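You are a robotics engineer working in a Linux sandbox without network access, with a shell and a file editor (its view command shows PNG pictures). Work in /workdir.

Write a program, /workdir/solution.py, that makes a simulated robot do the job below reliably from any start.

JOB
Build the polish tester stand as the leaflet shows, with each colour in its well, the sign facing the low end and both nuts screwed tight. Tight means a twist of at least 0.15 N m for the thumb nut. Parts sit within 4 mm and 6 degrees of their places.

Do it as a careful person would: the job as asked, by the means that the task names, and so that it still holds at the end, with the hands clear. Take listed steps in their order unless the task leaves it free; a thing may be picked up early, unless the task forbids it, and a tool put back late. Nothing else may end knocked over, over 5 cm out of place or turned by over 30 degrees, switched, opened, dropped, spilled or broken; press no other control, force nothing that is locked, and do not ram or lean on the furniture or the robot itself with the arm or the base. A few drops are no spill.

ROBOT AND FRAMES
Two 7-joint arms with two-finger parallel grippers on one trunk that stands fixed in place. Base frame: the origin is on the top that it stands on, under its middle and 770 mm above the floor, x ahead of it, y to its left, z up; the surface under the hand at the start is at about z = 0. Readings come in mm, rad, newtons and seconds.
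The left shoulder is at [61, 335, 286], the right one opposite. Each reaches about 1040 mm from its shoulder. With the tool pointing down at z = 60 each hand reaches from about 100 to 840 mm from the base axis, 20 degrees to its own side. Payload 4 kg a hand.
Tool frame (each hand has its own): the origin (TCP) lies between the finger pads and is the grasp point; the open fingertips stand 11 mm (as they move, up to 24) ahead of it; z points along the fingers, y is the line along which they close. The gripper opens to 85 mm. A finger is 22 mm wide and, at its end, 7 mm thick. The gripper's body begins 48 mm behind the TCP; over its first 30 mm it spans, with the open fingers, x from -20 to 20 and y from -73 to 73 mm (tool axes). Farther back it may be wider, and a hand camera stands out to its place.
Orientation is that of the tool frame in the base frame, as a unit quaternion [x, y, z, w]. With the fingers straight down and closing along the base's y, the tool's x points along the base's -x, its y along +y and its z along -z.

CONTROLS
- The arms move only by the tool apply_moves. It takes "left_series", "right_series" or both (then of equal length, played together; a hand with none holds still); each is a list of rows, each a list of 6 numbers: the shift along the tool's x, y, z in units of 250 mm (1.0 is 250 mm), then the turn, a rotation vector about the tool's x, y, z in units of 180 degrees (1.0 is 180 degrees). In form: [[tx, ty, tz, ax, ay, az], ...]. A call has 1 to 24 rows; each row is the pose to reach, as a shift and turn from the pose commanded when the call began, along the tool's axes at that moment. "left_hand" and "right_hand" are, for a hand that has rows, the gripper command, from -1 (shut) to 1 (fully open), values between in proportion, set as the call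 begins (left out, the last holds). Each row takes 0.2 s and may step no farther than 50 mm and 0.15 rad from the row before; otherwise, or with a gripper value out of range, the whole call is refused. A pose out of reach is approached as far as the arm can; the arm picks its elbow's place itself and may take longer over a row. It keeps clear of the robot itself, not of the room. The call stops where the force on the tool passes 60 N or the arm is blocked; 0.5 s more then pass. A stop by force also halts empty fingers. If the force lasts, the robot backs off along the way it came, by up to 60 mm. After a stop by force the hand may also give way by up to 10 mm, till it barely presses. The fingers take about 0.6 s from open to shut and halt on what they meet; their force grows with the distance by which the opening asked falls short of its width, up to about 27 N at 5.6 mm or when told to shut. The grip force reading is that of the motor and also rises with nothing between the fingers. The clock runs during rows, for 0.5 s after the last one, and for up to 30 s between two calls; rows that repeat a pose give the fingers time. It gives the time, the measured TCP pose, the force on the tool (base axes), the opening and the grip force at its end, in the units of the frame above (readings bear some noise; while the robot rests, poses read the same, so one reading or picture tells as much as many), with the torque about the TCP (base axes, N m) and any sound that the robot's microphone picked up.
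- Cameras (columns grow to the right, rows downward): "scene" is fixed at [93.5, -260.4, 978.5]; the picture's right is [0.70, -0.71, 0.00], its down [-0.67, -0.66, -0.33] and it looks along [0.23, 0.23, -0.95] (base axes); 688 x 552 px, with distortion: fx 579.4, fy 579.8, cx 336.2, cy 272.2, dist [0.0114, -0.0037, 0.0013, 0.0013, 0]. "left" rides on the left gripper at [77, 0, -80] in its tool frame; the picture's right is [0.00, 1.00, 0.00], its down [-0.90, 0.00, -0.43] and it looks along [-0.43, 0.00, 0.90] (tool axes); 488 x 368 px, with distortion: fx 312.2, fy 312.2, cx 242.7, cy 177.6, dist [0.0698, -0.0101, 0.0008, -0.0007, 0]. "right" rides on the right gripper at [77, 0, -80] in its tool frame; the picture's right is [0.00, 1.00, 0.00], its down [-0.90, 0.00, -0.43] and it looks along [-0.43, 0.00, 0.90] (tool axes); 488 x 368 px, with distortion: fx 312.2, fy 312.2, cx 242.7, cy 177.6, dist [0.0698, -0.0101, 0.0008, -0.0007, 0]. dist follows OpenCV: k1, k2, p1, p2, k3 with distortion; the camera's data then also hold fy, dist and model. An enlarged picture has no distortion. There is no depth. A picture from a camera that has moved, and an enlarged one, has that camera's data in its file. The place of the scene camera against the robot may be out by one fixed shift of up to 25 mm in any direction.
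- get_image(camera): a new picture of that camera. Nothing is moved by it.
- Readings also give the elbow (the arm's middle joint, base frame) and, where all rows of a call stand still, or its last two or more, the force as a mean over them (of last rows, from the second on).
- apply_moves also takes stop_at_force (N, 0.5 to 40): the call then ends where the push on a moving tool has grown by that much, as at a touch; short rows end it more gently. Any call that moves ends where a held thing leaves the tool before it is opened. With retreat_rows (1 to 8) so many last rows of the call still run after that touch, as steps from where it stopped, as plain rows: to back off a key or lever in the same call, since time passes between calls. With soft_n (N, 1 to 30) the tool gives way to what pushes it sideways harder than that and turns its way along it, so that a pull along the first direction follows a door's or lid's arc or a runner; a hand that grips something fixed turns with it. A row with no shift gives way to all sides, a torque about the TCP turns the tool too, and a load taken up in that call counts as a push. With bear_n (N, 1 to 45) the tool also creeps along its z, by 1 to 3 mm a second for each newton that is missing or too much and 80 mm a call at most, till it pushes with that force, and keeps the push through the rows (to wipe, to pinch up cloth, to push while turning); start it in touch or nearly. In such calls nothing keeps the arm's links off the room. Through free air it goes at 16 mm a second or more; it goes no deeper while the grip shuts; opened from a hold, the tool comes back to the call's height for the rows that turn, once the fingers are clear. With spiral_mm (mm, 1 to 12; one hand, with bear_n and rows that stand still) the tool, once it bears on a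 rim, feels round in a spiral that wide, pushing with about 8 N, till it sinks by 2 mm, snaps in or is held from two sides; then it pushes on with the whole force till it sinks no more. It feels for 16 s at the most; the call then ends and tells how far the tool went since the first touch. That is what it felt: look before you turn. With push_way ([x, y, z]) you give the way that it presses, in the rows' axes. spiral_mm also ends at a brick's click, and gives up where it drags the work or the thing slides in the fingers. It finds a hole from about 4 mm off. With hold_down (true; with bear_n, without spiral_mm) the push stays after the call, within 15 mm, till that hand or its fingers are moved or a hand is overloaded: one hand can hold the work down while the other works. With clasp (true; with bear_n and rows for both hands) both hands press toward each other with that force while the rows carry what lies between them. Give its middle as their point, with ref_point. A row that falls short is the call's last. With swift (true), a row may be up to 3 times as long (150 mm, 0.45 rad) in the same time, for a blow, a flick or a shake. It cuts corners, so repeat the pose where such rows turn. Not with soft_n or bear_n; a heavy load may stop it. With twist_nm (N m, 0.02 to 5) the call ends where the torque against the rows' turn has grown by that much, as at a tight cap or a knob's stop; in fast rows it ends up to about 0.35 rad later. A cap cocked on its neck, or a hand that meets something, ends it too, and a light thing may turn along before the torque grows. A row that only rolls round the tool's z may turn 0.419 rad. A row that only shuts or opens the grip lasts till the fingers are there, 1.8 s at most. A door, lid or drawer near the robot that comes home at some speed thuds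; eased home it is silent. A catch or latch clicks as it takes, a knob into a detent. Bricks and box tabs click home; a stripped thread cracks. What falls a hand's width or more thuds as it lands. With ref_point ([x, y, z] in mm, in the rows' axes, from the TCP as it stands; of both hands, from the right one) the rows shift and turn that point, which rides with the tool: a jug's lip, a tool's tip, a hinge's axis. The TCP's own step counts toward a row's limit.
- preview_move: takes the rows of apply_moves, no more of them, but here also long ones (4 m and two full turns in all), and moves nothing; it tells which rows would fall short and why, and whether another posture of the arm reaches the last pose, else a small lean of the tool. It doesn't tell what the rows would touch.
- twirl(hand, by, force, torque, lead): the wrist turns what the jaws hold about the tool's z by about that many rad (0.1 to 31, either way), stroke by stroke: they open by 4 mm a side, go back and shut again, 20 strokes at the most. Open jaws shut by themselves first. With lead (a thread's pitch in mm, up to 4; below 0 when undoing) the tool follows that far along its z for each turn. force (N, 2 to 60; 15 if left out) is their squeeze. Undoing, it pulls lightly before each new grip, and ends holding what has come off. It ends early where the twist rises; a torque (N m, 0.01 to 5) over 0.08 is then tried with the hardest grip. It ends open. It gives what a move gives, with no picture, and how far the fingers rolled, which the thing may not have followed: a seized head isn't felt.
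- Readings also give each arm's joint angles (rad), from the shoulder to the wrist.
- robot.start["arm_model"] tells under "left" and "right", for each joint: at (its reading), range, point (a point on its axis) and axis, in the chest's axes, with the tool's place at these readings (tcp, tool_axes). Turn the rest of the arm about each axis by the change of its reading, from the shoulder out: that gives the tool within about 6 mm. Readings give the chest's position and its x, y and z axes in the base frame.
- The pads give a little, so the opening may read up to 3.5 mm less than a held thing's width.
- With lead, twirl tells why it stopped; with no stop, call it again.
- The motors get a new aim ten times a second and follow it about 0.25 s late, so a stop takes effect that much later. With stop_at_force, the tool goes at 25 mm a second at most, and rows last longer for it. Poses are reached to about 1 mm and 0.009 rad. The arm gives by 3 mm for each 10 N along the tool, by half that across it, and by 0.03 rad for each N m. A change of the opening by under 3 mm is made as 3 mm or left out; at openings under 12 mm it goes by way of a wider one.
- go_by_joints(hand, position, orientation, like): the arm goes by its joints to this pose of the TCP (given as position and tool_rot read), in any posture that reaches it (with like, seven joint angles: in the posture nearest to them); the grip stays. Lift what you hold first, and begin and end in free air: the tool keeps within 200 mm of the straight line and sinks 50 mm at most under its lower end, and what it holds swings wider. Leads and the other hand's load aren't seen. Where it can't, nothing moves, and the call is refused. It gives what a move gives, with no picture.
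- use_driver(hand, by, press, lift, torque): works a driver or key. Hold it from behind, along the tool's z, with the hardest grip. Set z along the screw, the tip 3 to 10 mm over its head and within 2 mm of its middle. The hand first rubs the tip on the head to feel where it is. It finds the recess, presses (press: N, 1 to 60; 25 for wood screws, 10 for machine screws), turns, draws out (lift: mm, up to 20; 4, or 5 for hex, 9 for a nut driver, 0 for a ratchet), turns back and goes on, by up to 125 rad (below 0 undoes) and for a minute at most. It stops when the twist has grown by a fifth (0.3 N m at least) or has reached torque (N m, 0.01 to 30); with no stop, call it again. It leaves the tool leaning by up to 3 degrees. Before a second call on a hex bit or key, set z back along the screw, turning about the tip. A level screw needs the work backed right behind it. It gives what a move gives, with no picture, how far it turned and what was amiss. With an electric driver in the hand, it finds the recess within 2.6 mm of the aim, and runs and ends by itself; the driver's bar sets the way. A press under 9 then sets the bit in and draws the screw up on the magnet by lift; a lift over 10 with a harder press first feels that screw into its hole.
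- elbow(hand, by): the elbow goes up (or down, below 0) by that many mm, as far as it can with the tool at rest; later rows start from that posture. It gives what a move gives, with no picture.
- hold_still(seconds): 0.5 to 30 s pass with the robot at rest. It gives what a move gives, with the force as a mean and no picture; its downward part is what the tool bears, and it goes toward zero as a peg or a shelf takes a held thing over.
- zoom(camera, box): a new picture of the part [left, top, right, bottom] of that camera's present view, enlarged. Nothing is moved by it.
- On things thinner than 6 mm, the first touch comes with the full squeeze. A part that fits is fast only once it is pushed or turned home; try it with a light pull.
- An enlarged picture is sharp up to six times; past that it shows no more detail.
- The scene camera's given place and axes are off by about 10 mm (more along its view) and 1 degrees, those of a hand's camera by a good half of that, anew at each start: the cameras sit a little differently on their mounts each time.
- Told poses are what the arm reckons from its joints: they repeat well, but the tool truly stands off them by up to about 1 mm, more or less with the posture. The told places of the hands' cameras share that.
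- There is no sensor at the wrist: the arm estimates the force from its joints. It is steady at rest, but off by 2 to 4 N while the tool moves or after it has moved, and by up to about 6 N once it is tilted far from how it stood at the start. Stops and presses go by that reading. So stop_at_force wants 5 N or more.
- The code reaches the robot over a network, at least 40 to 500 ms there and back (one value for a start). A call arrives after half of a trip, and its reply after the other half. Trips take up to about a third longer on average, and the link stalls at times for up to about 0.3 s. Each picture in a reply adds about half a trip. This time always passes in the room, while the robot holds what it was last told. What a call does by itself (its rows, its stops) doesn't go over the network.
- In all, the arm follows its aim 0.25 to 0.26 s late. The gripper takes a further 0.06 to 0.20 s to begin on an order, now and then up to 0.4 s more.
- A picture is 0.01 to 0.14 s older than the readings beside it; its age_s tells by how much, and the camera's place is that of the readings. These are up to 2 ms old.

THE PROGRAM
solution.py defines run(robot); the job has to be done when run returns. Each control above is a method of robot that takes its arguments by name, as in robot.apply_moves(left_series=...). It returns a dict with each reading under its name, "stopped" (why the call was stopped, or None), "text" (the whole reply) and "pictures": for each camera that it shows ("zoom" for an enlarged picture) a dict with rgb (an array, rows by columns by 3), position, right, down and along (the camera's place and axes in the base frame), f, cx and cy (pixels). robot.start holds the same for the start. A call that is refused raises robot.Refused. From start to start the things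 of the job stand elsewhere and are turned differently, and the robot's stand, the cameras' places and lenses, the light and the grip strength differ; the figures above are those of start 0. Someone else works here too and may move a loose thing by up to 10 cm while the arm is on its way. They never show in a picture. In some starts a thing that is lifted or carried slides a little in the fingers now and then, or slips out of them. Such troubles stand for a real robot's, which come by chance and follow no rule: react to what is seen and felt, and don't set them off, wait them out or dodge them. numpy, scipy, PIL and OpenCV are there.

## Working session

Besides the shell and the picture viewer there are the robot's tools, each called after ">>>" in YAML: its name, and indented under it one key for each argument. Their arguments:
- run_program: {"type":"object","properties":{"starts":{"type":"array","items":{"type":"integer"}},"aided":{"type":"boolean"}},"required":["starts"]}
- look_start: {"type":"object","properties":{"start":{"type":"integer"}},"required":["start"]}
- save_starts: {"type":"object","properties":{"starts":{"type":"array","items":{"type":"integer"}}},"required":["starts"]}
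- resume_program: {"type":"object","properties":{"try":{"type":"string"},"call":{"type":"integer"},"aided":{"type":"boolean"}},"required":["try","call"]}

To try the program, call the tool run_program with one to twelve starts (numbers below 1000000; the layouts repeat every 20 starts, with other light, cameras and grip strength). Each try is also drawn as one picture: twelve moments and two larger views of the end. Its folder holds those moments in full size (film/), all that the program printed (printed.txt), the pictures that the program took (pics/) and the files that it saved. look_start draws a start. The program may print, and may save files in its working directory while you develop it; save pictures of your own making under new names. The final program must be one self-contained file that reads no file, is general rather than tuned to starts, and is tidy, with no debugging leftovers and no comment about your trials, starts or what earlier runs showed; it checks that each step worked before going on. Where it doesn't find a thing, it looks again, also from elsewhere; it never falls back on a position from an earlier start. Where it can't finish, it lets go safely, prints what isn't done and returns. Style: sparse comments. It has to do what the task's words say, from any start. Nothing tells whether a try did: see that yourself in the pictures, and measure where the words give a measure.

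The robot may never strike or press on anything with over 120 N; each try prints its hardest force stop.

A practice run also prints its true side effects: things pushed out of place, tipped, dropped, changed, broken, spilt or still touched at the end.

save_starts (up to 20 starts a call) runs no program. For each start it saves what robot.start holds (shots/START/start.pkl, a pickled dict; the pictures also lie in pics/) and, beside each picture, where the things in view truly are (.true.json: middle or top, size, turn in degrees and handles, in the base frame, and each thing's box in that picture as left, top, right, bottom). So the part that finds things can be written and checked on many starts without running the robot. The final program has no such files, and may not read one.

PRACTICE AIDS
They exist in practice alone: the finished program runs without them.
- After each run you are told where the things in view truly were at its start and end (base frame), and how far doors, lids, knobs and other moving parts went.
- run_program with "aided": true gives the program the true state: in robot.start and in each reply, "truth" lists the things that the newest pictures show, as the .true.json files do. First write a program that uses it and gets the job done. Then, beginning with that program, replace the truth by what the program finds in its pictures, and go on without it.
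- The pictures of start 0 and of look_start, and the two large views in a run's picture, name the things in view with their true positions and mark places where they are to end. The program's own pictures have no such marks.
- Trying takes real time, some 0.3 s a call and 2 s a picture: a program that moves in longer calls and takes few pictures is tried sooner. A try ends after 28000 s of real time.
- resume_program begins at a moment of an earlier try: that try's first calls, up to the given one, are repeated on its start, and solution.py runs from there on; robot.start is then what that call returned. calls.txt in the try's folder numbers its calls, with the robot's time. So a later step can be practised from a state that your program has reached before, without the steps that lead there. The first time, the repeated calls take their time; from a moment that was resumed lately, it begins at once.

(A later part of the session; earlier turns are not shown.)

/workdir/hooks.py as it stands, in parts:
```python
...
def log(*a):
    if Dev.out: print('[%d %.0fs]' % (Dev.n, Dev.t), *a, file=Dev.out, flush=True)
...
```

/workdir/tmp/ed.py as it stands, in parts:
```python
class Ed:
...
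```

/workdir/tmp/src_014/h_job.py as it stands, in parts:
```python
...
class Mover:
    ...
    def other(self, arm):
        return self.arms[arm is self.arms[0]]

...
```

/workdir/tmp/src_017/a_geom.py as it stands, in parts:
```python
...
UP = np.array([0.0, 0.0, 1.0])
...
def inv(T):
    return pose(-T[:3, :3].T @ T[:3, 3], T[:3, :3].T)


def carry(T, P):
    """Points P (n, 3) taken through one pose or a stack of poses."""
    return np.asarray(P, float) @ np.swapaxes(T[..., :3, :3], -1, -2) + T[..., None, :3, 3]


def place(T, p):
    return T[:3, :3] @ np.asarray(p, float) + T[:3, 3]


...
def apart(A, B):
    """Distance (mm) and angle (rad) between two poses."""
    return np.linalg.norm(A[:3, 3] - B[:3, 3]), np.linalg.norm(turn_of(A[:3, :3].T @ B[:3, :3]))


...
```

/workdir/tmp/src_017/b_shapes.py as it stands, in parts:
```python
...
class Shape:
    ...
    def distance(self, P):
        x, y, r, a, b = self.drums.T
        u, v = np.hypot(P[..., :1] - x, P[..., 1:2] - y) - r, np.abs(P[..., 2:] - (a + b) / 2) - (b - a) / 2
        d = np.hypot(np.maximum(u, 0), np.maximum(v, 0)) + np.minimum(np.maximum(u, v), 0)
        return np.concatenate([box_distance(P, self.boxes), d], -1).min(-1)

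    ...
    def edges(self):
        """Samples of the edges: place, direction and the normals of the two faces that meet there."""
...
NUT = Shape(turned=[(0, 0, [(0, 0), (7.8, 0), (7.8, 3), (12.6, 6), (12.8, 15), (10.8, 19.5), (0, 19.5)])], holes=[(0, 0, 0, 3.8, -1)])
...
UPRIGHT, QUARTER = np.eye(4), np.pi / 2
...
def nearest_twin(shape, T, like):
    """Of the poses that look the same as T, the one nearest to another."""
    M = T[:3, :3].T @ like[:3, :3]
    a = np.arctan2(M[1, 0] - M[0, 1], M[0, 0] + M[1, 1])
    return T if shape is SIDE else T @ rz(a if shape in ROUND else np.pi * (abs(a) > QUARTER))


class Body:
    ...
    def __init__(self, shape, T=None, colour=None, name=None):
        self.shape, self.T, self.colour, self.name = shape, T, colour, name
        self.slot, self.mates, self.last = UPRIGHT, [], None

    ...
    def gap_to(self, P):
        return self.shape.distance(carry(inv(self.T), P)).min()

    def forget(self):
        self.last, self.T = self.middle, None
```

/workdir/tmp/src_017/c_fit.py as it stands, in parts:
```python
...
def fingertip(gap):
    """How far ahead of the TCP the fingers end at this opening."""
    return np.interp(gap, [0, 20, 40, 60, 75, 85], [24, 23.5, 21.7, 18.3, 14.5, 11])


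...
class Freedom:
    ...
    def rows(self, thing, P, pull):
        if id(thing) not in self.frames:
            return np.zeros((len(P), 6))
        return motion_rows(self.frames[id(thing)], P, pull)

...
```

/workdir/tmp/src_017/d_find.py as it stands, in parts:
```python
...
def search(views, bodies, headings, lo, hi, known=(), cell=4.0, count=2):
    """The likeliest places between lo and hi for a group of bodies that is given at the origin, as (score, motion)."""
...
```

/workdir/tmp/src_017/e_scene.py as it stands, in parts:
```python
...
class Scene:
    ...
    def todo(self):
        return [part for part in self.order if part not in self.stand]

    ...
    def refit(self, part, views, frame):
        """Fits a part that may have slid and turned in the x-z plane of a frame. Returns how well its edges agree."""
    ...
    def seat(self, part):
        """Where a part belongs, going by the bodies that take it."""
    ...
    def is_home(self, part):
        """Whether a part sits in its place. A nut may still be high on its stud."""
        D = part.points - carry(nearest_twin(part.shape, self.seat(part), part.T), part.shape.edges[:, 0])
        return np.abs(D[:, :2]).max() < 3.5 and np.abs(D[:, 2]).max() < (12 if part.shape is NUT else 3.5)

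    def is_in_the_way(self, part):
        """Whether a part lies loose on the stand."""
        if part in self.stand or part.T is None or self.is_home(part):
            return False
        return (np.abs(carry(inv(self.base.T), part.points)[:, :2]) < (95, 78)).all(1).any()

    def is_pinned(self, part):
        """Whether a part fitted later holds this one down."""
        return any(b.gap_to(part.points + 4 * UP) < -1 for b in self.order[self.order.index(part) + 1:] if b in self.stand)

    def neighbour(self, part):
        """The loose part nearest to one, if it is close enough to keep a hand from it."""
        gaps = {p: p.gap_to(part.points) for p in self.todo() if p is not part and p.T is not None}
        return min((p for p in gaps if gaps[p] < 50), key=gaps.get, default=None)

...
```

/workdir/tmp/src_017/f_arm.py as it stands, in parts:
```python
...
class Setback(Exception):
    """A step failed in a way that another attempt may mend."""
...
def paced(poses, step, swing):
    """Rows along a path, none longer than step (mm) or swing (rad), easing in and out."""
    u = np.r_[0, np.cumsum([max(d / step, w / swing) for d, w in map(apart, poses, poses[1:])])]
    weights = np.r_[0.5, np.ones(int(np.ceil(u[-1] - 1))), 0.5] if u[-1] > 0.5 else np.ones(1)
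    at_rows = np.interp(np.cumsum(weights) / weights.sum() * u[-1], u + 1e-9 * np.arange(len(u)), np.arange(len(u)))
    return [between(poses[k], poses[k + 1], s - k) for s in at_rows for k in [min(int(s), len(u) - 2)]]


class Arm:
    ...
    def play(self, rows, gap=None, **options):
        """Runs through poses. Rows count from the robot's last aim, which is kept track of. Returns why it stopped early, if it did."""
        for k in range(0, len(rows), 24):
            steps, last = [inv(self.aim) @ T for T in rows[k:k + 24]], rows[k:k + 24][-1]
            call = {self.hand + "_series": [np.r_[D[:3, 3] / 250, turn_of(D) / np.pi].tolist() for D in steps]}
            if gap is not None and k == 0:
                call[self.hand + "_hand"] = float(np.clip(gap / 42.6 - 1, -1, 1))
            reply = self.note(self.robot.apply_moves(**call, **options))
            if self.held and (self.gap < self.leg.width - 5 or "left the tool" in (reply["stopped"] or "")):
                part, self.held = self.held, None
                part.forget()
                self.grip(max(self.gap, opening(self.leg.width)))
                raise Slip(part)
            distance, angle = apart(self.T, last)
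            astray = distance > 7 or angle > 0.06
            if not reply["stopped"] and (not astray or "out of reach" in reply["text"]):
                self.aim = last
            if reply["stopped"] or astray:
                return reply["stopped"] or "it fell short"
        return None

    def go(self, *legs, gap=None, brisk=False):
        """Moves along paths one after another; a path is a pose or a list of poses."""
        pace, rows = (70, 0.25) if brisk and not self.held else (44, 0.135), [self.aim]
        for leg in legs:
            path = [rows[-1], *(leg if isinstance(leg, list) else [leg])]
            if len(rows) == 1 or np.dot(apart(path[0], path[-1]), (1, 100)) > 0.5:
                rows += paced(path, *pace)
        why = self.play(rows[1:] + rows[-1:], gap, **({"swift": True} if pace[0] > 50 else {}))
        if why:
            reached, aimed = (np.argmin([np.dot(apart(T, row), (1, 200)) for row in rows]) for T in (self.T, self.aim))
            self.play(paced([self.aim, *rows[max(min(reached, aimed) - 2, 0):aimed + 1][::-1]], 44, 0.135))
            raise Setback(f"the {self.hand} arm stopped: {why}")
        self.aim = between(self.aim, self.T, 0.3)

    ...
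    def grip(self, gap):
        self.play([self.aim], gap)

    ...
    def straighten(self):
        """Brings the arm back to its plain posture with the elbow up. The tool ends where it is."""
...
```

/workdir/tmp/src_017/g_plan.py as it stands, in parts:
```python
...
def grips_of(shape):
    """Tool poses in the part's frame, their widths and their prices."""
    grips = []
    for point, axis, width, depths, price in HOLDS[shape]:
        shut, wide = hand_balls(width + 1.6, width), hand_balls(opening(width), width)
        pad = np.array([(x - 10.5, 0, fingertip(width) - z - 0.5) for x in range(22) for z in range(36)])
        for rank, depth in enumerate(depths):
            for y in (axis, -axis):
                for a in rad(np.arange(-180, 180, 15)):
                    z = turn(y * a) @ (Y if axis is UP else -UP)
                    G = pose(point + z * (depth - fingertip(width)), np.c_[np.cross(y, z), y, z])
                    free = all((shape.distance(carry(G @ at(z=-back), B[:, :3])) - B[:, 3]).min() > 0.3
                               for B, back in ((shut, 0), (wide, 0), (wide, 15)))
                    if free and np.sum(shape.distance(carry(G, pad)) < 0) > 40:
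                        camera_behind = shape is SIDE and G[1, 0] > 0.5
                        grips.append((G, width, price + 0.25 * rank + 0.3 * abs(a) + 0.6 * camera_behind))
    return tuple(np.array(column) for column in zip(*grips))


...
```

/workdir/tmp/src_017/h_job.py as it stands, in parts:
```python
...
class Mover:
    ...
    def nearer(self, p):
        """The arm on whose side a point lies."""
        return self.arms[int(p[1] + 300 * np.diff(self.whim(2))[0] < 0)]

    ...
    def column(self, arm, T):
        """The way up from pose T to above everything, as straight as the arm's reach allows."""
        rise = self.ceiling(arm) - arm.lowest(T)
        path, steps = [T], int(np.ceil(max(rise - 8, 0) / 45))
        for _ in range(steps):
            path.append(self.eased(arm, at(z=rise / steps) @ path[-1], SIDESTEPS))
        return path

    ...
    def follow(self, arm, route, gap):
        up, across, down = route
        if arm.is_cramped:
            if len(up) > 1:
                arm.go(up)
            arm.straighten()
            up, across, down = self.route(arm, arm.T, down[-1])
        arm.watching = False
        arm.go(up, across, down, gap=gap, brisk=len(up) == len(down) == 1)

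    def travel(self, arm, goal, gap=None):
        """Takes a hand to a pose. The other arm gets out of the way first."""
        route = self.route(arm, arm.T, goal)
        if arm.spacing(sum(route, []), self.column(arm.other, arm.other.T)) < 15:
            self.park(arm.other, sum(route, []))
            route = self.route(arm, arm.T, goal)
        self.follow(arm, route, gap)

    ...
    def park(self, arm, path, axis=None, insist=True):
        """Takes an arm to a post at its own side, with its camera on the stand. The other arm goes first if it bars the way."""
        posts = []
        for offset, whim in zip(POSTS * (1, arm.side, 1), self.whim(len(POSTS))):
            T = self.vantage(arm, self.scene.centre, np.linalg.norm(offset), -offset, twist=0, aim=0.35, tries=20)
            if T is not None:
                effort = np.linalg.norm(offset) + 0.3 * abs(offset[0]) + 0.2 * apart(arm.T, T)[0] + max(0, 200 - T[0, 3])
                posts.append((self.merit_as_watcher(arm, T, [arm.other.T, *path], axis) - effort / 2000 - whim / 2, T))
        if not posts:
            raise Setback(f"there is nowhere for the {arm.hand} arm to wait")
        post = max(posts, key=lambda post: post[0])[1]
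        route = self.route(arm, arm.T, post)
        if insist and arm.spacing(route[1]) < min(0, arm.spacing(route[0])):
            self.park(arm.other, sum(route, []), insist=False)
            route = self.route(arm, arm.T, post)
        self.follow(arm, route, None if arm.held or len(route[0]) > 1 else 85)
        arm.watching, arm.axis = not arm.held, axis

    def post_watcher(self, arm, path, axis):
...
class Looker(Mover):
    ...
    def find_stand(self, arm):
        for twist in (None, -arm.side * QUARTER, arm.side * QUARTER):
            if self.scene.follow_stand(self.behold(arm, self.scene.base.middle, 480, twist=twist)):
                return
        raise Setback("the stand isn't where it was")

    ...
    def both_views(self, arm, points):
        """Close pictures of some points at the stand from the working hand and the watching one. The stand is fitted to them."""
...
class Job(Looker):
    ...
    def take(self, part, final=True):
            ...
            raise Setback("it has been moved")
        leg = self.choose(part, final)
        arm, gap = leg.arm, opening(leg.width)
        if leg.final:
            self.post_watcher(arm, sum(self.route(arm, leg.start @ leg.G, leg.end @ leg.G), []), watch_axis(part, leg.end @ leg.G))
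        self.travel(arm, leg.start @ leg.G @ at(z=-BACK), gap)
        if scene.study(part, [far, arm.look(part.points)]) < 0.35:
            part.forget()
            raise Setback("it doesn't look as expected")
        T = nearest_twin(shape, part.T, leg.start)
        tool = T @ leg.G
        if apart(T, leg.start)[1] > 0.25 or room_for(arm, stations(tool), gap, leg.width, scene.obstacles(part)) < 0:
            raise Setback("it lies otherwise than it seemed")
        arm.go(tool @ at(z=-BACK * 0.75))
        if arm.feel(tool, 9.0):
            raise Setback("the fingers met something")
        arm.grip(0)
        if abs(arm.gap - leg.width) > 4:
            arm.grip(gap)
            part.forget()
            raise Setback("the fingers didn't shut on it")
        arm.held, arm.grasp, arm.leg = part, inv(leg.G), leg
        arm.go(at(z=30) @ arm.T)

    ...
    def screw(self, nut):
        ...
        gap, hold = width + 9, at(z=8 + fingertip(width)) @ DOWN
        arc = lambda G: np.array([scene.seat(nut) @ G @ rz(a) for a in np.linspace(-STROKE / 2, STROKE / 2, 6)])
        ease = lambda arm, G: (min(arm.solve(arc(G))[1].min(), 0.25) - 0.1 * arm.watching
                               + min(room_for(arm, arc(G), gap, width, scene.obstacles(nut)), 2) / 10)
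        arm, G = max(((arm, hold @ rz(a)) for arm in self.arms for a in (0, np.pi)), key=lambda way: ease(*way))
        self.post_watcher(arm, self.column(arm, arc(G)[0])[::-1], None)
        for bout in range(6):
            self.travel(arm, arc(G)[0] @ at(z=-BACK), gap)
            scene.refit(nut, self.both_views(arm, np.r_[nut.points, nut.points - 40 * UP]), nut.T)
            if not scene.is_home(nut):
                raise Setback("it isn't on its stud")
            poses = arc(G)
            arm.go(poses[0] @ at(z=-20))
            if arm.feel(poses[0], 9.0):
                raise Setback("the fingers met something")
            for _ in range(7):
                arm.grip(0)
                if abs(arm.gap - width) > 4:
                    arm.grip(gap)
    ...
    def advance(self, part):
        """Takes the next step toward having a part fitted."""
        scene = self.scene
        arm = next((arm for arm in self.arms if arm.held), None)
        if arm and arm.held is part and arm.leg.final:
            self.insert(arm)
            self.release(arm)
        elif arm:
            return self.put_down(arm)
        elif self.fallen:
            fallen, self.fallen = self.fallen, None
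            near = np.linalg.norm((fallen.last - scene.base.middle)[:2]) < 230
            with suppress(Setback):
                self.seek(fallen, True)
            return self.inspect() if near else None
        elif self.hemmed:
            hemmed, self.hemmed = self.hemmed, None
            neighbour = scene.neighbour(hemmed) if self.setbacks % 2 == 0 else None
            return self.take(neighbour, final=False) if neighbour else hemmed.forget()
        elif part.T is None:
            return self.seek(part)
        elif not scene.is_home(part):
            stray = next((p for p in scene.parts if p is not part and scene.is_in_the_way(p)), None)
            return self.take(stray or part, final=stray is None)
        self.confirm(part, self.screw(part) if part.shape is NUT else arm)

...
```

```bash
cd /workdir && awk -F'[][ ]' '$2>=366 && $2<=470' runs/020_start104/log.txt | cut -c1-250;  awk -F'[][ ]' '$2>=519 && $2<=535' runs/020_start113/log.txt | cut -c1-250
```

```text
[366 667s] line_up True 0.63 [1.1 0.2 0.8] ['0.61', '0.45', '0.41', '0.83']
[366 667s] refit sign 0.78 (-0.1 -0.2 0.6 | -0.3 0.1 0.2) ['0.81', '0.85'] ['0.96', '0.98']
[366 667s] checkpoint 12
[366 667s] ===== nut
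[366 667s] plan nut right w25 (4.9 0.0 29.4 | 178.5 0.0 -23.5) tilts [15. 15.] False 3.98
[368 671s] plan nut right w25 (4.9 0.0 29.4 | 178.5 0.0 -23.5) tilts [15. 15.] False 3.68
[370 675s] study 0.83 (-0.5 -0.5 -0.0 | 0.2 0.1 0.1) [ 301.7 -423.7   17.6] 1.00
[372 680s] feel False to go 0.7 F [1.6 0.2 0.8]  q3 -0.55
[373 681s] grip 0 -> 25.6
[375 686s] park left [448.3 301.1 385.5] ()
[376 689s] apply_moves heard: thud / stopped in row 12 (right hand): the held thing left the tool; the commanded pose is now the measured one
[376 689s] forget nut
[377 690s] grip 40 -> 40.0
[377 690s] SETBACK <run_path>.Slip: it slipped out of the fingers
[385 701s] locate nut (array([ 432.4, -323.4,   17.2]), '1.00')
[385 701s] rediscover nut (array([ 431.7, -325.2,    9.8]), '(431.3 -326.1 0.1 | -4.8 2.6 -0.3)') 21 s
[385 701s] ===== inspect
[386 726s] go_by_joints 
[394 739s] stand 0.69 (-1.1 -0.3 0.7 | -0.1 -0.0 0.0) s[0.  0.1] s[ 0.  -0.3] t[0.1 0.4] t[-0.3  0.5]
[394 739s] line_up True 0.69 [-0.  -0.1  0.2] ['0.44', '0.64', '0.57', '0.00']
[394 739s] line_up True 0.69 [-0.5  0.4 -0. ] ['0.62', '0.91', '0.43', '0.87']
[394 739s] line_up True 0.68 [ 1.  -0.1 -0.7] ['0.58', '0.51', '0.42', '0.00']
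[394 739s] line_up True 0.62 [ 0.3  1.2 -0.4] ['0.44', '0.50', '0.87', '0.65']
[394 739s] refit sign 0.59 (-0.4 -0.4 -0.2 | -0.5 0.1 0.3) ['0.59', '0.73', '0.54', '0.59'] ['0.80', '0.91', '0.73', '0.98']
[394 739s] refit purple tester 0.75 (-1.0 -0.5 0.0 | 0.1 0.5 -0.0) ['0.82', '0.78', '0.78', '0.72'] ['0.57', None, '0.67', None]
[394 739s] refit blue tester 0.73 (-0.7 0.6 -0.1 | -0.5 0.5 0.0) ['0.72', '0.75', '0.81', '0.73'] ['0.57', None, '0.63', None]
[394 739s] refit green tester 0.70 (0.6 -0.7 0.4 | 0.3 -0.4 -0.0) ['0.64', '0.69', '0.78', '0.87'] ['0.54', '0.57', '0.56', None]
[394 739s] refit yellow tester 0.72 (-0.7 -0.9 0.1 | 0.0 0.4 -0.0) ['0.73', '0.73', '0.77', '0.74'] ['0.24', None, '0.43', '0.26']
[394 739s] refit orange tester 0.75 (1.2 -0.1 0.3 | 0.3 0.1 -0.0) ['0.76', '0.89', '0.74', '0.72'] ['0.11', '0.17', '0.33', None]
[394 739s] refit red tester 0.69 (0.5 -0.1 0.1 | 0.4 -0.4 -0.0) ['0.59', '0.77', '0.75', '0.74'] ['0.23', '0.38', '0.46', None]
[394 739s] refit tray 0.68 (-0.7 0.4 0.2 | -0.1 0.3 0.3) ['0.88', '0.57', '0.83', '0.52'] ['0.87', None, '0.92', None]
[394 739s] refit tray 0.77 (0.1 0.6 -0.2 | -0.3 0.1 0.0) ['0.93', '0.70', '0.86', '0.68'] ['0.83', None, '0.90', None]
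[394 739s] plan nut right w25 (0.0 0.0 36.0 | 0.0 180.0 0.0) tilts [5. 0.] True 1.17
[396 750s] plan nut right w25 (0.0 0.0 36.0 | 0.0 180.0 0.0) tilts [2. 0.] True 1.18
[398 754s] study 0.49 (11.6 -6.6 19.1 | -92.4 45.9 95.5) [ 432.7 -326.3   19.6] 0.02
[398 754s] SETBACK <run_path>.Setback: it lies otherwise than it seemed
[399 757s] plan nut right w25 (19.0 0.0 11.0 | -0.0 -90.0 -0.0) tilts [1. 0.] False 9.85
[402 767s] plan nut right w25 (19.0 0.0 11.0 | -0.0 -90.0 -0.0) tilts [3. 0.] False 9.89
[403 772s] go_by_joints 
[405 775s] study 0.79 (-10.2 0.3 11.2 | 102.6 45.2 96.7) [ 432.7 -324.    18.1] -1.00
[405 775s] SETBACK <run_path>.Setback: it lies otherwise than it seemed
[406 778s] plan nut left w25 (21.7 0.0 -1.5 | 90.0 -0.0 -155.9) tilts [60. 30.] False 14.09
[408 789s] park right [ 243.2 -420.4  284.7] ()
[410 794s] plan nut left w25 (17.7 0.0 -6.7 | 68.9 -0.0 -166.3) tilts [45. 45.] False 14.95
[412 801s] study 0.80 (0.9 0.7 -2.1 | 0.0 0.3 -1.4) [ 431.7 -323.5   17.9] -1.00
[414 806s] feel False to go 1.0 F [ 0.3 -1.1  0.3]  q3 -0.93
[415 807s] grip 0 -> 24.4
[418 814s] go_by_joints 
[423 824s] load 0.69 (-1.6 0.1 0.5 | 0.0 -1.0 -0.0)
[425 830s] feel True to go 4.6 F [1.8 1.1 1.3]  q3 0.33
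[426 831s] grip 40 -> 39.3
[428 832s] plan nut left w25 (15.6 0.0 26.6 | 166.3 0.0 -68.9) tilts [41. 45.] False 6.98
[430 837s] plan nut left w25 (15.6 0.0 26.6 | 166.3 0.0 -68.9) tilts [40. 45.] False 7.14
[432 842s] study 0.72 (-0.1 -0.2 0.0 | -0.3 1.6 180.0) [302.   40.9  19.2] 0.08
[434 846s] feel False to go 0.5 F [-1.  -1.2 -0.3]  q3 0.35
[435 848s] grip 0 -> 25.2
[440 857s] load 0.74 (-1.9 0.2 -0.5 | 0.3 -1.8 -0.0)
[442 863s] feel True to go 4.3 F [1.6 0.1 1.4]  q3 0.23
[443 864s] grip 40 -> 39.3
[445 866s] plan nut right w25 (0.0 0.0 30.0 | 180.0 -0.0 0.0) tilts [0. 0.] True 1.26
[446 870s] park left [575.2 122.3 336. ] ()
[448 874s] plan nut right w25 (0.0 0.0 30.0 | 180.0 -0.0 0.0) tilts [0. 0.] True 1.10
[450 877s] study 0.79 (-0.3 -0.4 0.3 | -0.3 0.5 -30.1) [252.5 161.6  17.3] 1.00
[452 882s] feel False to go 1.2 F [ 0.7 -0.1 -0.1]  q3 0.28
[453 883s] grip 0 -> 25.2
[456 889s] stand 0.63 (-0.0 1.2 -0.6 | 0.3 0.1 -0.1) s[0.1 0.4] s[0. 0.] t[-0.2  0.2] t[0.3 0.2]
[458 891s] stand 0.66 (0.9 -0.5 -0.2 | -0.1 -0.2 0.1) s[0.2 0.4] s[0. 0.] t[-0.4  0.3] t[-0.1  0.3]
[459 891s] line_up True 0.71 [-0.3 -1.3 -1.2] ['0.00', '0.87', '0.90', '0.00']
[459 891s] load 0.80 (-0.2 0.4 -0.8 | 0.1 0.5 -0.0)
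[459 891s]    part vs seat (1.0 -0.4 47.0 | 0.3 0.2 -0.0)
[460 894s] feel False to go 0.9 F [0.2 2.  1.4] (0.8 0.2 14.9 | 0.2 0.1 -0.0) q3 0.17
[461 896s] feel True to go 13.1 F [0.1 0.5 1.9] (0.8 0.3 10.1 | 0.2 0.1 0.0) q3 0.17
[462 900s] wiggle True 1 [ 0.4  0.2 -2.6] [-1.6  1.6 -0.3]
[463 902s] feel True to go 8.2 F [0.4 0.5 1.2] (0.2 0.9 5.1 | 0.1 0.1 0.0) q3 0.17
[464 902s] stand 0.68 (-0.2 0.6 0.2 | 0.0 0.1 0.1) s[0.2 0.1] s[-0.  0.] t[-0.3  0.3] t[0.1 0.1]
[465 902s] line_up True 0.57 [0.6 0.5 2.5] ['0.00', '0.55', '0.21', '0.00']
[465 902s] load 0.77 (-0.0 0.5 -0.5 | 0.1 0.8 -0.0)
[465 902s]    part vs seat (0.8 0.0 5.4 | 0.3 0.6 0.0)
[466 904s] grip 40 -> 40.0
[469 910s] stand 0.77 (0.2 -0.7 -0.5 | -0.3 -0.0 -0.3) s[-0.   0.3] s[ 0. -0.] t[-0.1  1. ] t[-0. -0.]
[470 910s] line_up True 0.75 [-0.2 -1.1 -1.2] ['0.00', '0.87', '0.93', '0.00']
[470 910s] refit nut 0.78 (0.1 0.7 5.9 | 0.1 0.4 0.0) ['0.88', '0.00'] ['0.96', None]
[519 951s] stand 0.80 (0.1 -0.3 0.5 | -0.2 -0.0 -0.1) s[ 0. -0.] s[-0.1  0.3] t[-0.  0.] t[0.5 0.3]
[520 951s] line_up True 0.65 [0.1 0.2 1.3] ['0.84', '0.89', '0.86', '0.00']
[520 951s] load 0.75 (0.5 1.3 -0.3 | 0.4 0.3 0.0)
[520 951s]    part vs seat (-2.5 -0.3 9.6 | 0.3 0.1 0.0)
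[522 955s] feel False to go 0.8 F [-0.2  0.9 -0.5] (0.7 -0.0 19.7 | 0.1 -0.0 -0.0) q3 0.31
[523 955s] stand 0.76 (-0.1 0.2 0.2 | 0.1 0.1 0.0) s[0. 0.] s[-0.1  0.3] t[0. 0.] t[0.5 0.4]
[524 955s] line_up True 0.63 [-0.1  0.5  1. ] ['0.74', '0.86', '0.69', '0.00']
[524 955s] load 0.74 (0.6 1.3 -0.4 | 0.5 0.1 0.0)
[524 955s]    part vs seat (-0.0 -1.0 19.7 | 0.3 -0.2 0.0)
[525 957s] feel False to go 0.9 F [ 0.6 -0.3  1.5] (0.5 -0.3 14.3 | -0.3 -0.0 0.0) q3 0.31
[526 960s] feel True to go 7.4 F [ 0.6 -0.5  0.1] (-0.2 -0.2 4.4 | -0.2 0.1 0.0) q3 0.31
[527 960s] stand 0.79 (0.3 0.2 -0.6 | -0.0 -0.0 0.4) s[0. 0.] s[-0.1  0.4] t[0. 0.] t[0.6 0.3]
[528 960s] line_up True 0.68 [ 0.1 -0.2  0.8] ['0.82', '0.85', '0.82', '0.99']
[528 960s] load 0.76 (0.9 1.3 -0.8 | 0.5 -0.3 0.0)
[528 960s]    part vs seat (-0.2 -0.1 4.6 | -0.1 -0.5 0.0)
[529 962s] grip 40 -> 40.0
[532 967s] stand 0.73 (0.8 0.1 0.3 | 0.2 -0.0 0.1) s[ 0.  -0.1] s[-0.6  0.1] t[-0.1  0.3] t[ 0.5 -0. ]
[533 967s] line_up True 0.67 [ 0.4 -0.7 -0. ] ['0.72', '0.81', '0.73', '0.99']
[533 967s] refit nut 0.80 (-0.3 -0.9 4.7 | 0.1 -0.6 -0.0) ['0.92', '0.79'] ['0.31', '0.75']
[535 971s] feel False to go 0.4 F [ 0.2 -0.6 -1.4]  q3 0.58
```

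```bash
cd /workdir && cat > tmp/t71.py <<'E'
import glob,re
for f in sorted(glob.glob('runs/01[4-9]*/log.txt')+glob.glob('runs/02*/log.txt')):
    out=[];on=False;n=0
    for l in open(f):
        if '===== nut' in l or 'checkpoint' in l or 'END' in l:
            if out:print(f[5:-8],' '.join(out))
            out=[];n=0
        m=re.search(r'stroke (None|stopped in row \d+).* torque (\S+) -> (\S+) rolled (\S+)',l)
        if m:
            if m[1]=='None':
                n+=1
                if n>=18 or abs(float(m[3]))>.25:out.append('(%d:%s>%s)'%(n,m[2],m[3]))
            else:out.append('STOP%d(%s>%s r%s)'%(n,m[2],m[3],m[4]))
        m=re.search(r'twirl fingers rolled: (\S+)',l)
        if m:out.append('TW%s%s'%(m[1],'!' if 'asked' in l else ''))
        m=re.search(r'\] stand \S+ \((\S+) (\S+) \S+ \| \S+ \S+ (\S+)\)',l)
        if m and n:out.append('[%s]'%m[3])
E
python3 tmp/t71.py
```

```text
014_start53 [-0.3] [-0.1] (18:-0.13>-0.01) (19:-0.10>-0.05) STOP19(-0.12>-0.18 r1.39) TW0.803 STOP19(-0.03>-0.19 r0.40) TW0.035! [0.1]
014_start59 [-0.1] [-0.1] (18:0.12>0.08) (19:0.13>0.11) STOP19(0.05>0.11 r1.61) TW0.035! [0.3]
014_start59 [-0.4] STOP11(-0.16>0.07 r1.23) TW0.803 [-0.2] (18:-0.05>-0.05) STOP18(0.03>-0.23 r1.75) TW0.017! [-1.0]
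014_start65 (5:0.16>0.32) (6:0.11>0.30) [-0.1] STOP12(-0.01>0.29 r1.73) TW0.803 STOP12(-0.03>0.10 r0.75) TW0.803 [0.1] (13:0.48>0.27) STOP17(0.15>-0.25 r1.50) TW0.803 STOP17(0.15>-0.36 r0.13) TW0.017! [-0.2]
014_start65 (1:0.30>0.32) [0.1] STOP9(-0.04>0.02 r0.55) TW0.803 (11:0.35>0.32)
016_start66 [-0.1] (9:0.20>0.34) [-0.1] STOP17(0.08>0.16 r0.90) (18:0.23>0.18) STOP18(0.04>0.20 r0.95) STOP18(0.06>0.06 r0.25) [0.4]
016_start66 [-0.0] (8:0.30>0.37) [0.7] (18:0.17>0.10) (19:0.10>0.03) STOP19(0.03>-0.06 r1.80) [0.7]
016_start77 [-0.1] [0.1] (18:0.02>0.05) (19:0.05>0.08) (20:0.08>0.15) STOP20(0.05>0.00 r0.11) TW0.175! [0.0]
016_start77 [0.0] [-0.1] (18:-0.02>0.05) (19:-0.01>0.07) STOP19(0.12>-0.12 r1.90) TW0.017! [0.5]
016_start79 [-0.1] [-0.1] (18:-0.01>0.00) (19:0.18>-0.11) STOP19(0.01>-0.19 r1.81) TW0.017! [0.5]
016_start79 [-0.1] STOP13(-0.18>0.18 r0.68) TW0.803 [0.1] (18:0.11>0.10) (19:-0.01>0.05) STOP19(-0.09>-0.06 r0.28) TW0.332! [-0.3]
016_start80 [-0.1] [0.1] (18:0.02>-0.11) (19:-0.03>-0.07) STOP19(-0.10>-0.28 r1.74) TW0.017! [0.5]
016_start80 [-0.1] STOP11(-0.08>0.15 r1.92) TW0.803 [0.0] (18:0.07>-0.02) STOP18(-0.02>-0.26 r1.15) TW0.035! [-0.1]
020_start103 [-0.0] [-0.0] (18:-0.08>-0.06) (19:-0.07>-0.27) (20:-0.11>0.17) STOP20(-0.09>0.00 r1.87) TW0.349! [-0.2]
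020_start103 STOP0(-0.20>-0.03 r0.52) TW0.803 [-0.3] [-0.0] (18:-0.04>0.17) (19:-0.12>0.02) STOP19(-0.09>-0.17 r0.87) TW0.803 [-0.1] STOP19(0.01>-0.10 r1.08) TW0.803 STOP19(-0.18>-0.14 r0.21) TW0.803 STOP19(-0.21>-0.32 r0.20) TW0.803 STOP19(-0.01>-0.28 r0.26) TW0.803 STOP19(-0.04>-0.25 r1.83) TW0.803 STOP19(0.04>-0.23 r1.24) TW0.803 (20:0.11>0.32) [-0.6] STOP20(0.03>-0.12 r0.34) TW0.017! [-0.3]
020_start104 [-0.0] [0.0] (18:0.01>-0.06) (19:-0.04>-0.05) STOP19(-0.01>-0.35 r1.76) TW0.035! [0.1]
020_start104 [0.1] [-0.4] (18:-0.05>0.05) (19:-0.01>-0.05) STOP19(-0.03>-0.18 r1.77) TW0.017! [-0.1]
020_start105 [-0.1] [0.1] (18:-0.07>-0.08) (19:-0.05>-0.01) STOP19(-0.02>-0.15 r1.86) TW0.803 STOP19(0.05>-0.34 r0.39) TW0.017! [-0.1]
020_start105 [0.0] [-0.2] (18:0.08>-0.01) (19:0.02>-0.01) STOP19(-0.05>-0.13 r1.79) TW0.803 (20:0.17>0.11) [-1.1] [0.5] [3.7] [2.5] [0.7] [-0.8] [-0.9] [2.4] [0.1]
020_start113 (1:-0.20>-0.27) STOP3(-0.30>-0.16 r1.21) TW0.803 [-0.2] STOP9(-0.35>-0.22 r1.40) TW0.803 [-0.0] STOP17(-0.08>-0.32 r1.48) TW0.436! [-0.1]
020_start113 (4:0.28>0.36) (5:0.28>0.40) (6:0.30>0.37) [-0.5] (9:0.28>0.34) STOP12(0.12>0.29 r0.68) TW0.803 (13:0.16>0.26) [-0.0] (14:0.23>0.30) (15:0.16>0.33) (16:0.12>0.27) (18:0.30>0.32) STOP18(0.22>0.10 r1.86) TW0.017! [-0.1]
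```

```bash
cd /workdir && awk '/===== nut/{f++} f>=2' runs/020_start103/log.txt | grep -E "refit nut|stroke|twirl|\] None|twist|stand|part vs" | cut -c1-220 | sed 's/the torque grew by the amount asked; the commanded pose is now the measured one//'; ls runs/020_start103; cat runs/020_start103/printed.txt | tail -20
```

```text
[506 1050s] stand 0.76 (-0.4 1.6 -1.3 | 0.1 0.1 0.4) s[-0. -0.] s[-0.1 -0.2] t[-0.2  0. ] t[ 0.2 -0.7]
[508 1053s] stand 0.83 (0.1 -0.4 0.3 | 0.0 -0.0 0.1) s[0. 0.] s[-0.1 -0.3] t[-0.3  0. ] t[ 0.2 -0.6]
[509 1053s]    part vs seat (-0.1 -0.6 46.6 | 0.1 -0.7 0.0)
[514 1065s] stand 0.74 (-0.1 -0.4 -0.1 | -0.1 -0.1 -0.3) s[-0. -0.] s[0.1 0.1] t[-0.2  0.3] t[ 0.2 -0.6]
[515 1065s]    part vs seat (0.3 -0.1 5.6 | 0.1 -0.1 -0.0)
[519 1076s] park left [354.8 146.5 275.2] None
[521 1080s] stand 0.75 (0.8 0.5 0.7 | 0.2 0.2 -0.1) s[ 0. -0.] s[-0.2 -0.3] t[-0.4  0.2] t[ 0.  -0.7]
[522 1080s] refit nut 0.75 (0.1 0.2 4.5 | -0.0 0.2 0.0) ['0.92', '0.68'] ['0.98', '0.63']
[526 1088s] stroke stopped in row 3 (right hand):  torque -0.20 -> -0.03 rolled 0.52 [ 1.2 -1.4 -0.4] gap 25.7
[528 1096s] None [[424.6, -86.0, 202.8], 38.4, [1.1, 0.8, 0.2], [0.0, 0.34, -0.03]] -0.714 []
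[528 1096s] twirl fingers rolled: 0.803 / strokes: 1
[531 1102s] stroke None torque -0.08 -> -0.08 rolled 1.92 [-2.3  2.2  0.4] gap 25.7
[534 1109s] stroke None torque -0.08 -> 0.12 rolled 1.91 [-2.4  3.8  0.8] gap 25.7
[537 1117s] stroke None torque -0.01 -> -0.07 rolled 1.92 [-1.3  3.4 -0.9] gap 24.7
[540 1125s] stroke None torque -0.03 -> -0.03 rolled 1.92 [-1.4  2.5  0.4] gap 25.9
[543 1132s] stroke None torque -0.06 -> -0.20 rolled 1.92 [-2.4  1.8  1.4] gap 25.7
[546 1140s] stroke None torque 0.00 -> -0.08 rolled 1.92 [ 0.5  2.8 -1.3] gap 25.9
[549 1145s] stand 0.72 (0.1 -0.0 -0.2 | -0.1 -0.0 -0.3) s[0. 0.] s[-0.2 -0.2] t[-0.6  0.2] t[-0.1 -0.6]
[550 1145s] refit nut 0.77 (-0.1 -0.0 2.6 | 0.1 -0.0 -0.0) ['0.92', '0.72'] ['0.98', '0.65']
[554 1154s] stroke None torque 0.10 -> 0.04 rolled 1.92 [-2.9  1.8 -0.9] gap 25.7
[557 1161s] stroke None torque -0.07 -> 0.08 rolled 1.92 [-1.3  2.7 -0.8] gap 24.7
[560 1168s] stroke None torque 0.04 -> -0.10 rolled 1.93 [-1.9  1.9  0.3] gap 25.9
[563 1175s] stroke None torque -0.05 -> -0.03 rolled 1.92 [-1.9  2.4  0.2] gap 25.7
[566 1182s] stroke None torque -0.07 -> 0.00 rolled 1.92 [-1.4  2.3 -0.1] gap 25.9
[569 1189s] stroke None torque -0.02 -> 0.04 rolled 1.92 [-0.4  3.6  0.5] gap 25.7
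[572 1196s] stroke None torque 0.14 -> -0.09 rolled 1.92 [-1.4  0.7  0.1] gap 25.2
[575 1202s] stand 0.71 (0.2 0.1 0.6 | 0.1 -0.2 -0.0) s[-0.  0.] s[-0.2 -0.5] t[-0.7  0.2] t[ 0.2 -0.5]
[576 1202s] refit nut 0.78 (0.5 0.6 0.2 | 0.1 -0.2 0.0) ['0.90', '0.77'] ['0.98', '0.63']
[580 1210s] stroke None torque 0.03 -> 0.02 rolled 1.92 [-2.5  2.8 -0.6] gap 25.9
[583 1217s] stroke None torque -0.05 -> -0.07 rolled 1.92 [-1.5  4.   0.5] gap 25.7
[586 1224s] stroke None torque -0.10 -> -0.18 rolled 1.92 [-1.5  2.6 -1.1] gap 25.9
[589 1231s] stroke None torque -0.15 -> -0.07 rolled 1.93 [-1.3  3.5  0.3] gap 25.9
[592 1238s] stroke None torque -0.04 -> 0.17 rolled 1.92 [-1.1  1.8  0.3] gap 25.2
[595 1245s] stroke None torque -0.12 -> 0.02 rolled 1.93 [-1.3  1.4 -0.9] gap 25.7
[598 1252s] stroke stopped in row 3 (right hand):  torque -0.09 -> -0.17 rolled 0.87 [-3.1  0.2 -1.4] gap 25.2
[600 1270s] None [[423.7, -86.5, 203.5], 39.1, [-0.2, -0.5, -1.0], [0.07, 0.12, -0.06]] -0.635 []
[600 1270s] twirl fingers rolled: 0.803 / strokes: 2
[603 1274s] stand 0.69 (0.3 -0.2 0.1 | -0.0 -0.0 -0.1) s[-0. -0.] s[-0.1 -0.3] t[-0.2  0.2] t[ 0.3 -0.4]
[604 1274s] refit nut 0.80 (0.3 0.6 -1.5 | 0.2 0.5 -0.0) ['0.92', '0.80'] ['0.97', '0.62']
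[608 1284s] stroke stopped in row 4 (right hand):  torque 0.01 -> -0.10 rolled 1.08 [ 0.1  2.3 -1.1] gap 25.2
[610 1302s] None [[424.8, -86.9, 203.4], 38.4, [-0.6, -0.3, -1.2], [-0.04, -0.12, -0.11]] -0.773 []
[610 1302s] twirl fingers rolled: 0.803 / strokes: 2
[613 1307s] stroke stopped in row 2 (right hand):  torque -0.18 -> -0.14 rolled 0.21 [-3.4  0.7 -1.2] gap 25.7
[615 1324s] None [[425.8, -86.9, 204.3], 38.4, [-1.1, 0.8, -0.7], [-0.05, 0.07, -0.03]] -0.867 []
[615 1324s] twirl fingers rolled: 0.803 / strokes: 2
[618 1329s] stroke stopped in row 2 (right hand):  torque -0.21 -> -0.32 rolled 0.20 [-2.1  0.6 -0.9] gap 25.2
[620 1346s] None [[425.4, -87.0, 204.7], 38.4, [-0.2, 0.7, -1.1], [0.05, 0.22, -0.09]] -0.923 []
[620 1346s] twirl fingers rolled: 0.803 / strokes: 2
[623 1351s] stroke stopped in row 2 (right hand):  torque -0.01 -> -0.28 rolled 0.26 [-1.4 -0.4 -0.7] gap 25.7
[625 1360s] None [[425.3, -87.8, 204.1], 37.9, [-1.8, 1.1, -1.3], [-0.16, -0.01, 0.02]] -1.129 []
[625 1360s] twirl fingers rolled: 0.803 / strokes: 1
[628 1367s] stroke stopped in row 5 (right hand):  torque -0.04 -> -0.25 rolled 1.83 [-0.7  0.  -0.7] gap 25.7
[630 1377s] None [[425.4, -87.3, 203.4], 37.9, [-0.8, -0.7, -0.9], [0.09, 0.04, -0.06]] -1.162 []
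[630 1377s] twirl fingers rolled: 0.803 / strokes: 1
[633 1383s] stroke stopped in row 5 (right hand):  torque 0.04 -> -0.23 rolled 1.24 [-0.8  1.6 -1.1] gap 25.2
[635 1394s] None [[425.2, -87.6, 203.2], 37.9, [0.1, 0.3, -1.4], [-0.04, 0.27, -0.14]] -0.99 []
[635 1394s] twirl fingers rolled: 0.803 / strokes: 1
[638 1401s] stroke None torque 0.11 -> 0.32 rolled 1.91 [ 2.5  1.2 -0.7] gap 25.7
[643 1410s] stand 0.68 (0.6 -0.4 0.3 | 0.1 0.0 -0.6) s[-0. -0.] s[-0.1 -0.3] t[-0.1 -0.1] t[ 0.4 -0.3]
[644 1410s] refit nut 0.79 (0.2 0.7 -1.6 | 0.3 0.2 -0.0) ['0.90', '0.80'] ['0.98', '0.60']
[648 1418s] stroke stopped in row 2 (right hand):  torque 0.03 -> -0.12 rolled 0.34 [-0.5  0.6  0.3] gap 25.7
[650 1432s] the twist at the wrist rose to the torque asked for [[426.1, -87.8, 204.1], 38.4, [0.1, -1.2, -1.0], [0.13, 0.11, -0.15]] -0.136 []
[650 1432s] twirl fingers rolled: 0.017 / strokes: 2 / stopped: the twist at the wrist rose to the torque asked for
[652 1434s] stand 0.68 (-1.2 -0.0 -1.0 | -0.0 -0.0 -0.3) s[-0.   0.2] s[-0.1 -0.2] t[-0.3  0.4] t[-0.  -0.5]
[653 1434s] refit nut 0.83 (0.8 0.5 -1.4 | -0.0 0.1 -0.0) ['0.94', '0.83'] ['0.83', '0.58']
[661 1449s] stand 0.81 (0.4 0.8 0.6 | 0.1 0.2 0.4) s[-0. -0.] s[0.1 0.1] t[-0.6  0.2] t[-0.3 -0.2]
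[661 1449s] refit nut 0.77 (-0.0 0.4 -0.8 | -0.1 -0.2 0.0) ['0.75', '0.74', '0.88', '0.82'] ['0.60', '0.58', '0.34', '0.39']
[661 1449s] refit nut 0.77 (-0.5 0.9 -0.9 | -0.1 1.1 -0.0) ['0.76', '0.72', '0.88', '0.83'] ['0.65', '0.41', '0.68', '0.92']
calls.txt
film
film.png
log.txt
pics
printed.txt
rec.pkl
solution.py
states.pkl
```

```bash
cd /workdir && cat > tmp/e1.py <<'E'
exec(open('tmp/ed.py').read())
with Ed('src/b_shapes.py') as r:
    r("self.slot, self.mates, self.last = UPRIGHT, [], None","self.slot, self.mates, self.last, self.threaded = UPRIGHT, [], None, False")
with Ed('src/f_arm.py') as r:
    r('''            astray = distance > 7 or angle > 0.06
            if not reply["stopped"] and (not astray or "out of reach" in reply["text"]):
                self.aim = last
            if reply["stopped"] or astray:
                return reply["stopped"] or "it fell short"
''','''            if reply["stopped"] or distance > 7 or angle > 0.06:
                return reply["stopped"] or "it fell short"
            if "out of reach" not in reply["text"]:
                self.aim = last
''')
    r('''            reached, aimed = (np.argmin([np.dot(apart(T, row), (1, 200)) for row in rows]) for T in (self.T, self.aim))
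            self.play(paced([self.aim, *rows[max(min(reached, aimed) - 2, 0):aimed + 1][::-1]], 44, 0.135))
''','''            reached = np.argmin([np.dot(apart(self.T, row), (1, 200)) for row in rows])
            self.play(paced([self.aim, *rows[max(reached - 2, 0):max(reached, 1)][::-1]], 44, 0.135))
''')
with Ed('src/g_plan.py') as r:
    r("pad = np.array([(x - 10.5, 0, fingertip(width) - z - 0.5)","pad = np.array([(x - 10.5, width / 2 - 0.7, fingertip(width) - z - 0.5)")
    r('''                    if free and np.sum(shape.distance(carry(G, pad)) < 0) > 40:
''','''                    contact = np.sum(shape.distance(carry(G, pad)) < 0)
                    if free and contact > 8 + shape.radius / 3:
''')
    r("price + 0.25 * rank + 0.3 * abs(a) + 0.6 * camera_behind","price + 0.25 * rank + 0.3 * abs(a) + 0.6 * camera_behind + max(0, 5 - contact / 9)")
with Ed('src/e_scene.py') as r:
    r('''        """Whether a part sits in its place. A nut may still be high on its stud."""
        D = part.points - carry(nearest_twin(part.shape, self.seat(part), part.T), part.shape.edges[:, 0])
        return np.abs(D[:, :2]).max() < 3.5 and np.abs(D[:, 2]).max() < (12 if part.shape is NUT else 3.5)
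''','''        """Whether a part sits in its place. A nut may still be high on its stud; once turned, it would lift the stand with it."""
        if part.T is None:
            return False
        D = np.abs(part.points - carry(nearest_twin(part.shape, self.seat(part), part.T), part.shape.edges[:, 0])).max(0)
        return all(D < (40 if part.threaded else (3.5, 3.5, 12 if part.shape is NUT else 3.5)))
''')
    r('''        if part in self.stand or part.T is None or self.is_home(part):
            return False
        return (np.abs(carry(inv(self.base.T), part.points)[:, :2]) < (95, 78)).all(1).any()
''','''        return self.is_loose(part) and (np.abs(carry(inv(self.base.T), part.points)[:, :2]) < (95, 78)).all(1).any()
''')
    r('''    def is_in_the_way(self, part):
''','''    def is_loose(self, part):
        return part.T is not None and part not in self.stand and not self.is_home(part)

    def is_in_the_way(self, part):
''')
    r('''        return any(b.gap_to(part.points + 4 * UP) < -1 for b in self.order[self.order.index(part) + 1:] if b in self.stand)
''','''        return any(b.gap_to(part.points + 4 * UP) < -1 for b in self.order[self.order.index(part) + 1:] if self.is_home(b))
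''')
    r("for p in self.todo() if p is not part and p.T is not None}","for p in self.parts if p is not part and self.is_loose(p)}")
with Ed('src/h_job.py') as r:
    r("self.column(arm.other, arm.other.T)) < 15:","self.column(arm.other, arm.other.T)) < 15 + 25 * min(self.setbacks, 3):")
    r('''        arm.watching, arm.axis = not arm.held, axis
''','''        arm.straighten()
        arm.watching, arm.axis = not arm.held, axis
''')
    r('''            raise Setback("it doesn't look as expected")
        T = nearest_twin''','''            raise Setback("it doesn't look as expected")
        if scene.is_home(part):
            return
        T = nearest_twin''')
    r("        arm.held, arm.grasp, arm.leg = part, inv(leg.G), leg\n","        arm.held, arm.grasp, arm.leg, part.threaded = part, inv(leg.G), leg, False\n")
    r('''            scene.refit(nut, self.both_views(arm, np.r_[nut.points, nut.points - 40 * UP]), nut.T)
            if not scene.is_home(nut):
''','''            views = self.both_views(arm, np.r_[nut.points, nut.points - 40 * UP])
            if not nut.threaded and scene.refit(nut, views, nut.T) < 0.3:
                nut.forget()
            if not scene.is_home(nut):
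''')
    r('''                    arm.grip(gap)
                    raise Setback("the fingers didn't shut on it")
                if arm.play(''','''                    arm.grip(gap)
                    nut.forget()
                    raise Setback("the fingers didn't shut on it")
                nut.threaded = True
                if arm.play(''')
    r('''        elif not scene.is_home(part):
            stray = next((p for p in scene.parts if p is not part and scene.is_in_the_way(p)), None)
            return self.take(stray or part, final=stray is None)
''','''        elif scene.is_home(part):
            self.find_stand(self.nearer(scene.base.middle))
            part.T = scene.seat(part)
        else:
            stray = next((p for p in scene.parts if p is not part and scene.is_in_the_way(p)), None)
            return self.take(stray or part, final=stray is None)
''')
E
python3 tmp/e1.py && python3 build.py dev && export OMP_NUM_THREADS=1 && (python3 tmp/fake.py 0 1 2 3 4 5 6 7 8 9 > tmp/f1.txt & python3 tmp/fake.py 10 11 12 13 14 15 16 17 18 19 > tmp/f2.txt; wait); cat tmp/f1.txt tmp/f2.txt | cut -c1-420
```

```text
0 t=600 cpu=26 parks=22 z134 | z127 | blue:l w18 0/0* 1.6s | blue:l w18 30/60 0.1s | nut:l w25 45/45* 2.1s | nut:l w25 45/45* 1.3s {'nut hit': -3}
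1 t=554 cpu=16 parks=18 z134 | z127 | nut:l w25 15/15* 0.9s | nut:r w25 15/15* 0.8s {}
2 t=463 cpu=11 parks=13 z134 | z141 {}
3 t=538 cpu=16 parks=11 z134 | z127 | oran:l w31 0/0* 1.4s | oran:l w18 45/45 0.1s | nut:r w25 15/15* 0.8s | nut:r w25 15/15* 0.7s {}
4 t=566 cpu=14 parks=11 z134 | z127 | oran:l w18 15/15* 1.2s | oran:r w18 45/45 0.0s | nut:r w25 15/15* 0.8s | nut:r w25 15/15* 0.7s {}
5 t=531 cpu=10 parks=10 z134 | z127 | oran:r w18 21/30 0.1s | gree:l w18 0/0* 1.1s | gree:r w18 45/45 0.1s {}
6 t=619 cpu=17 parks=26 z134 | z127 | sign:r w80 8/8* 0.5s | sign:l w80 38/60 0.0s | nut:l w25 15/15* 0.7s | nut:r w25 15/15* 0.6s {}
7 t=480 cpu=7 parks=11 z134 | z127 {}
8 t=543 cpu=15 parks=27 z134 | z127 {}
9 t=557 cpu=18 parks=24 z134 | z127 | nut:l w25 15/15* 0.8s | nut:l w25 30/30* 0.9s {'side hit': -16}
10 t=473 cpu=11 parks=12 z134 | z127 {}
11 t=571 cpu=18 parks=21 z134 | z127 | nut:r w25 15/15* 1.1s | nut:r w25 15/15* 1.0s {'side hit': -35}
12 t=478 cpu=10 parks=14 z134 | z127 {}
13 t=546 cpu=20 parks=13 z134 | z127 | nut:r w25 45/45* 1.9s | nut:l w25 45/45* 1.1s {'nut hit': -3}
14 t=550 cpu=13 parks=15 z134 | z127 | nut:l w25 15/15* 0.5s | nut:r w25 15/15* 0.8s {}
15 t=570 cpu=15 parks=22 z134 | z127 | nut:l w25 15/15* 1.1s | nut:r w25 15/15* 0.9s {'oran arms': 0}
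16 t=489 cpu=8 parks=10 z134 | z127 | red :l w18 11/60 0.2s {}
17 t=596 cpu=15 parks=15 z134 | z141 | oran:l w18 0/0* 1.3s | oran:l w18 45/45 0.1s | nut:l w25 45/45* 1.0s | nut:l w25 30/60* 0.5s {'nut hit': -3}
18 t=578 cpu=15 parks=13 z134 | z127 | gree:r w18 15/75* 0.9s | nut:r w25 15/15* 0.8s | nut:r w25 15/15* 0.8s {'side hit': -8}
19 t=570 cpu=28 parks=15 z134 | z127 | purp:r w31 0/0* 3.7s | purp:r w18 45/45* 2.4s | nut:r w25 15/15* 0.8s {}
```

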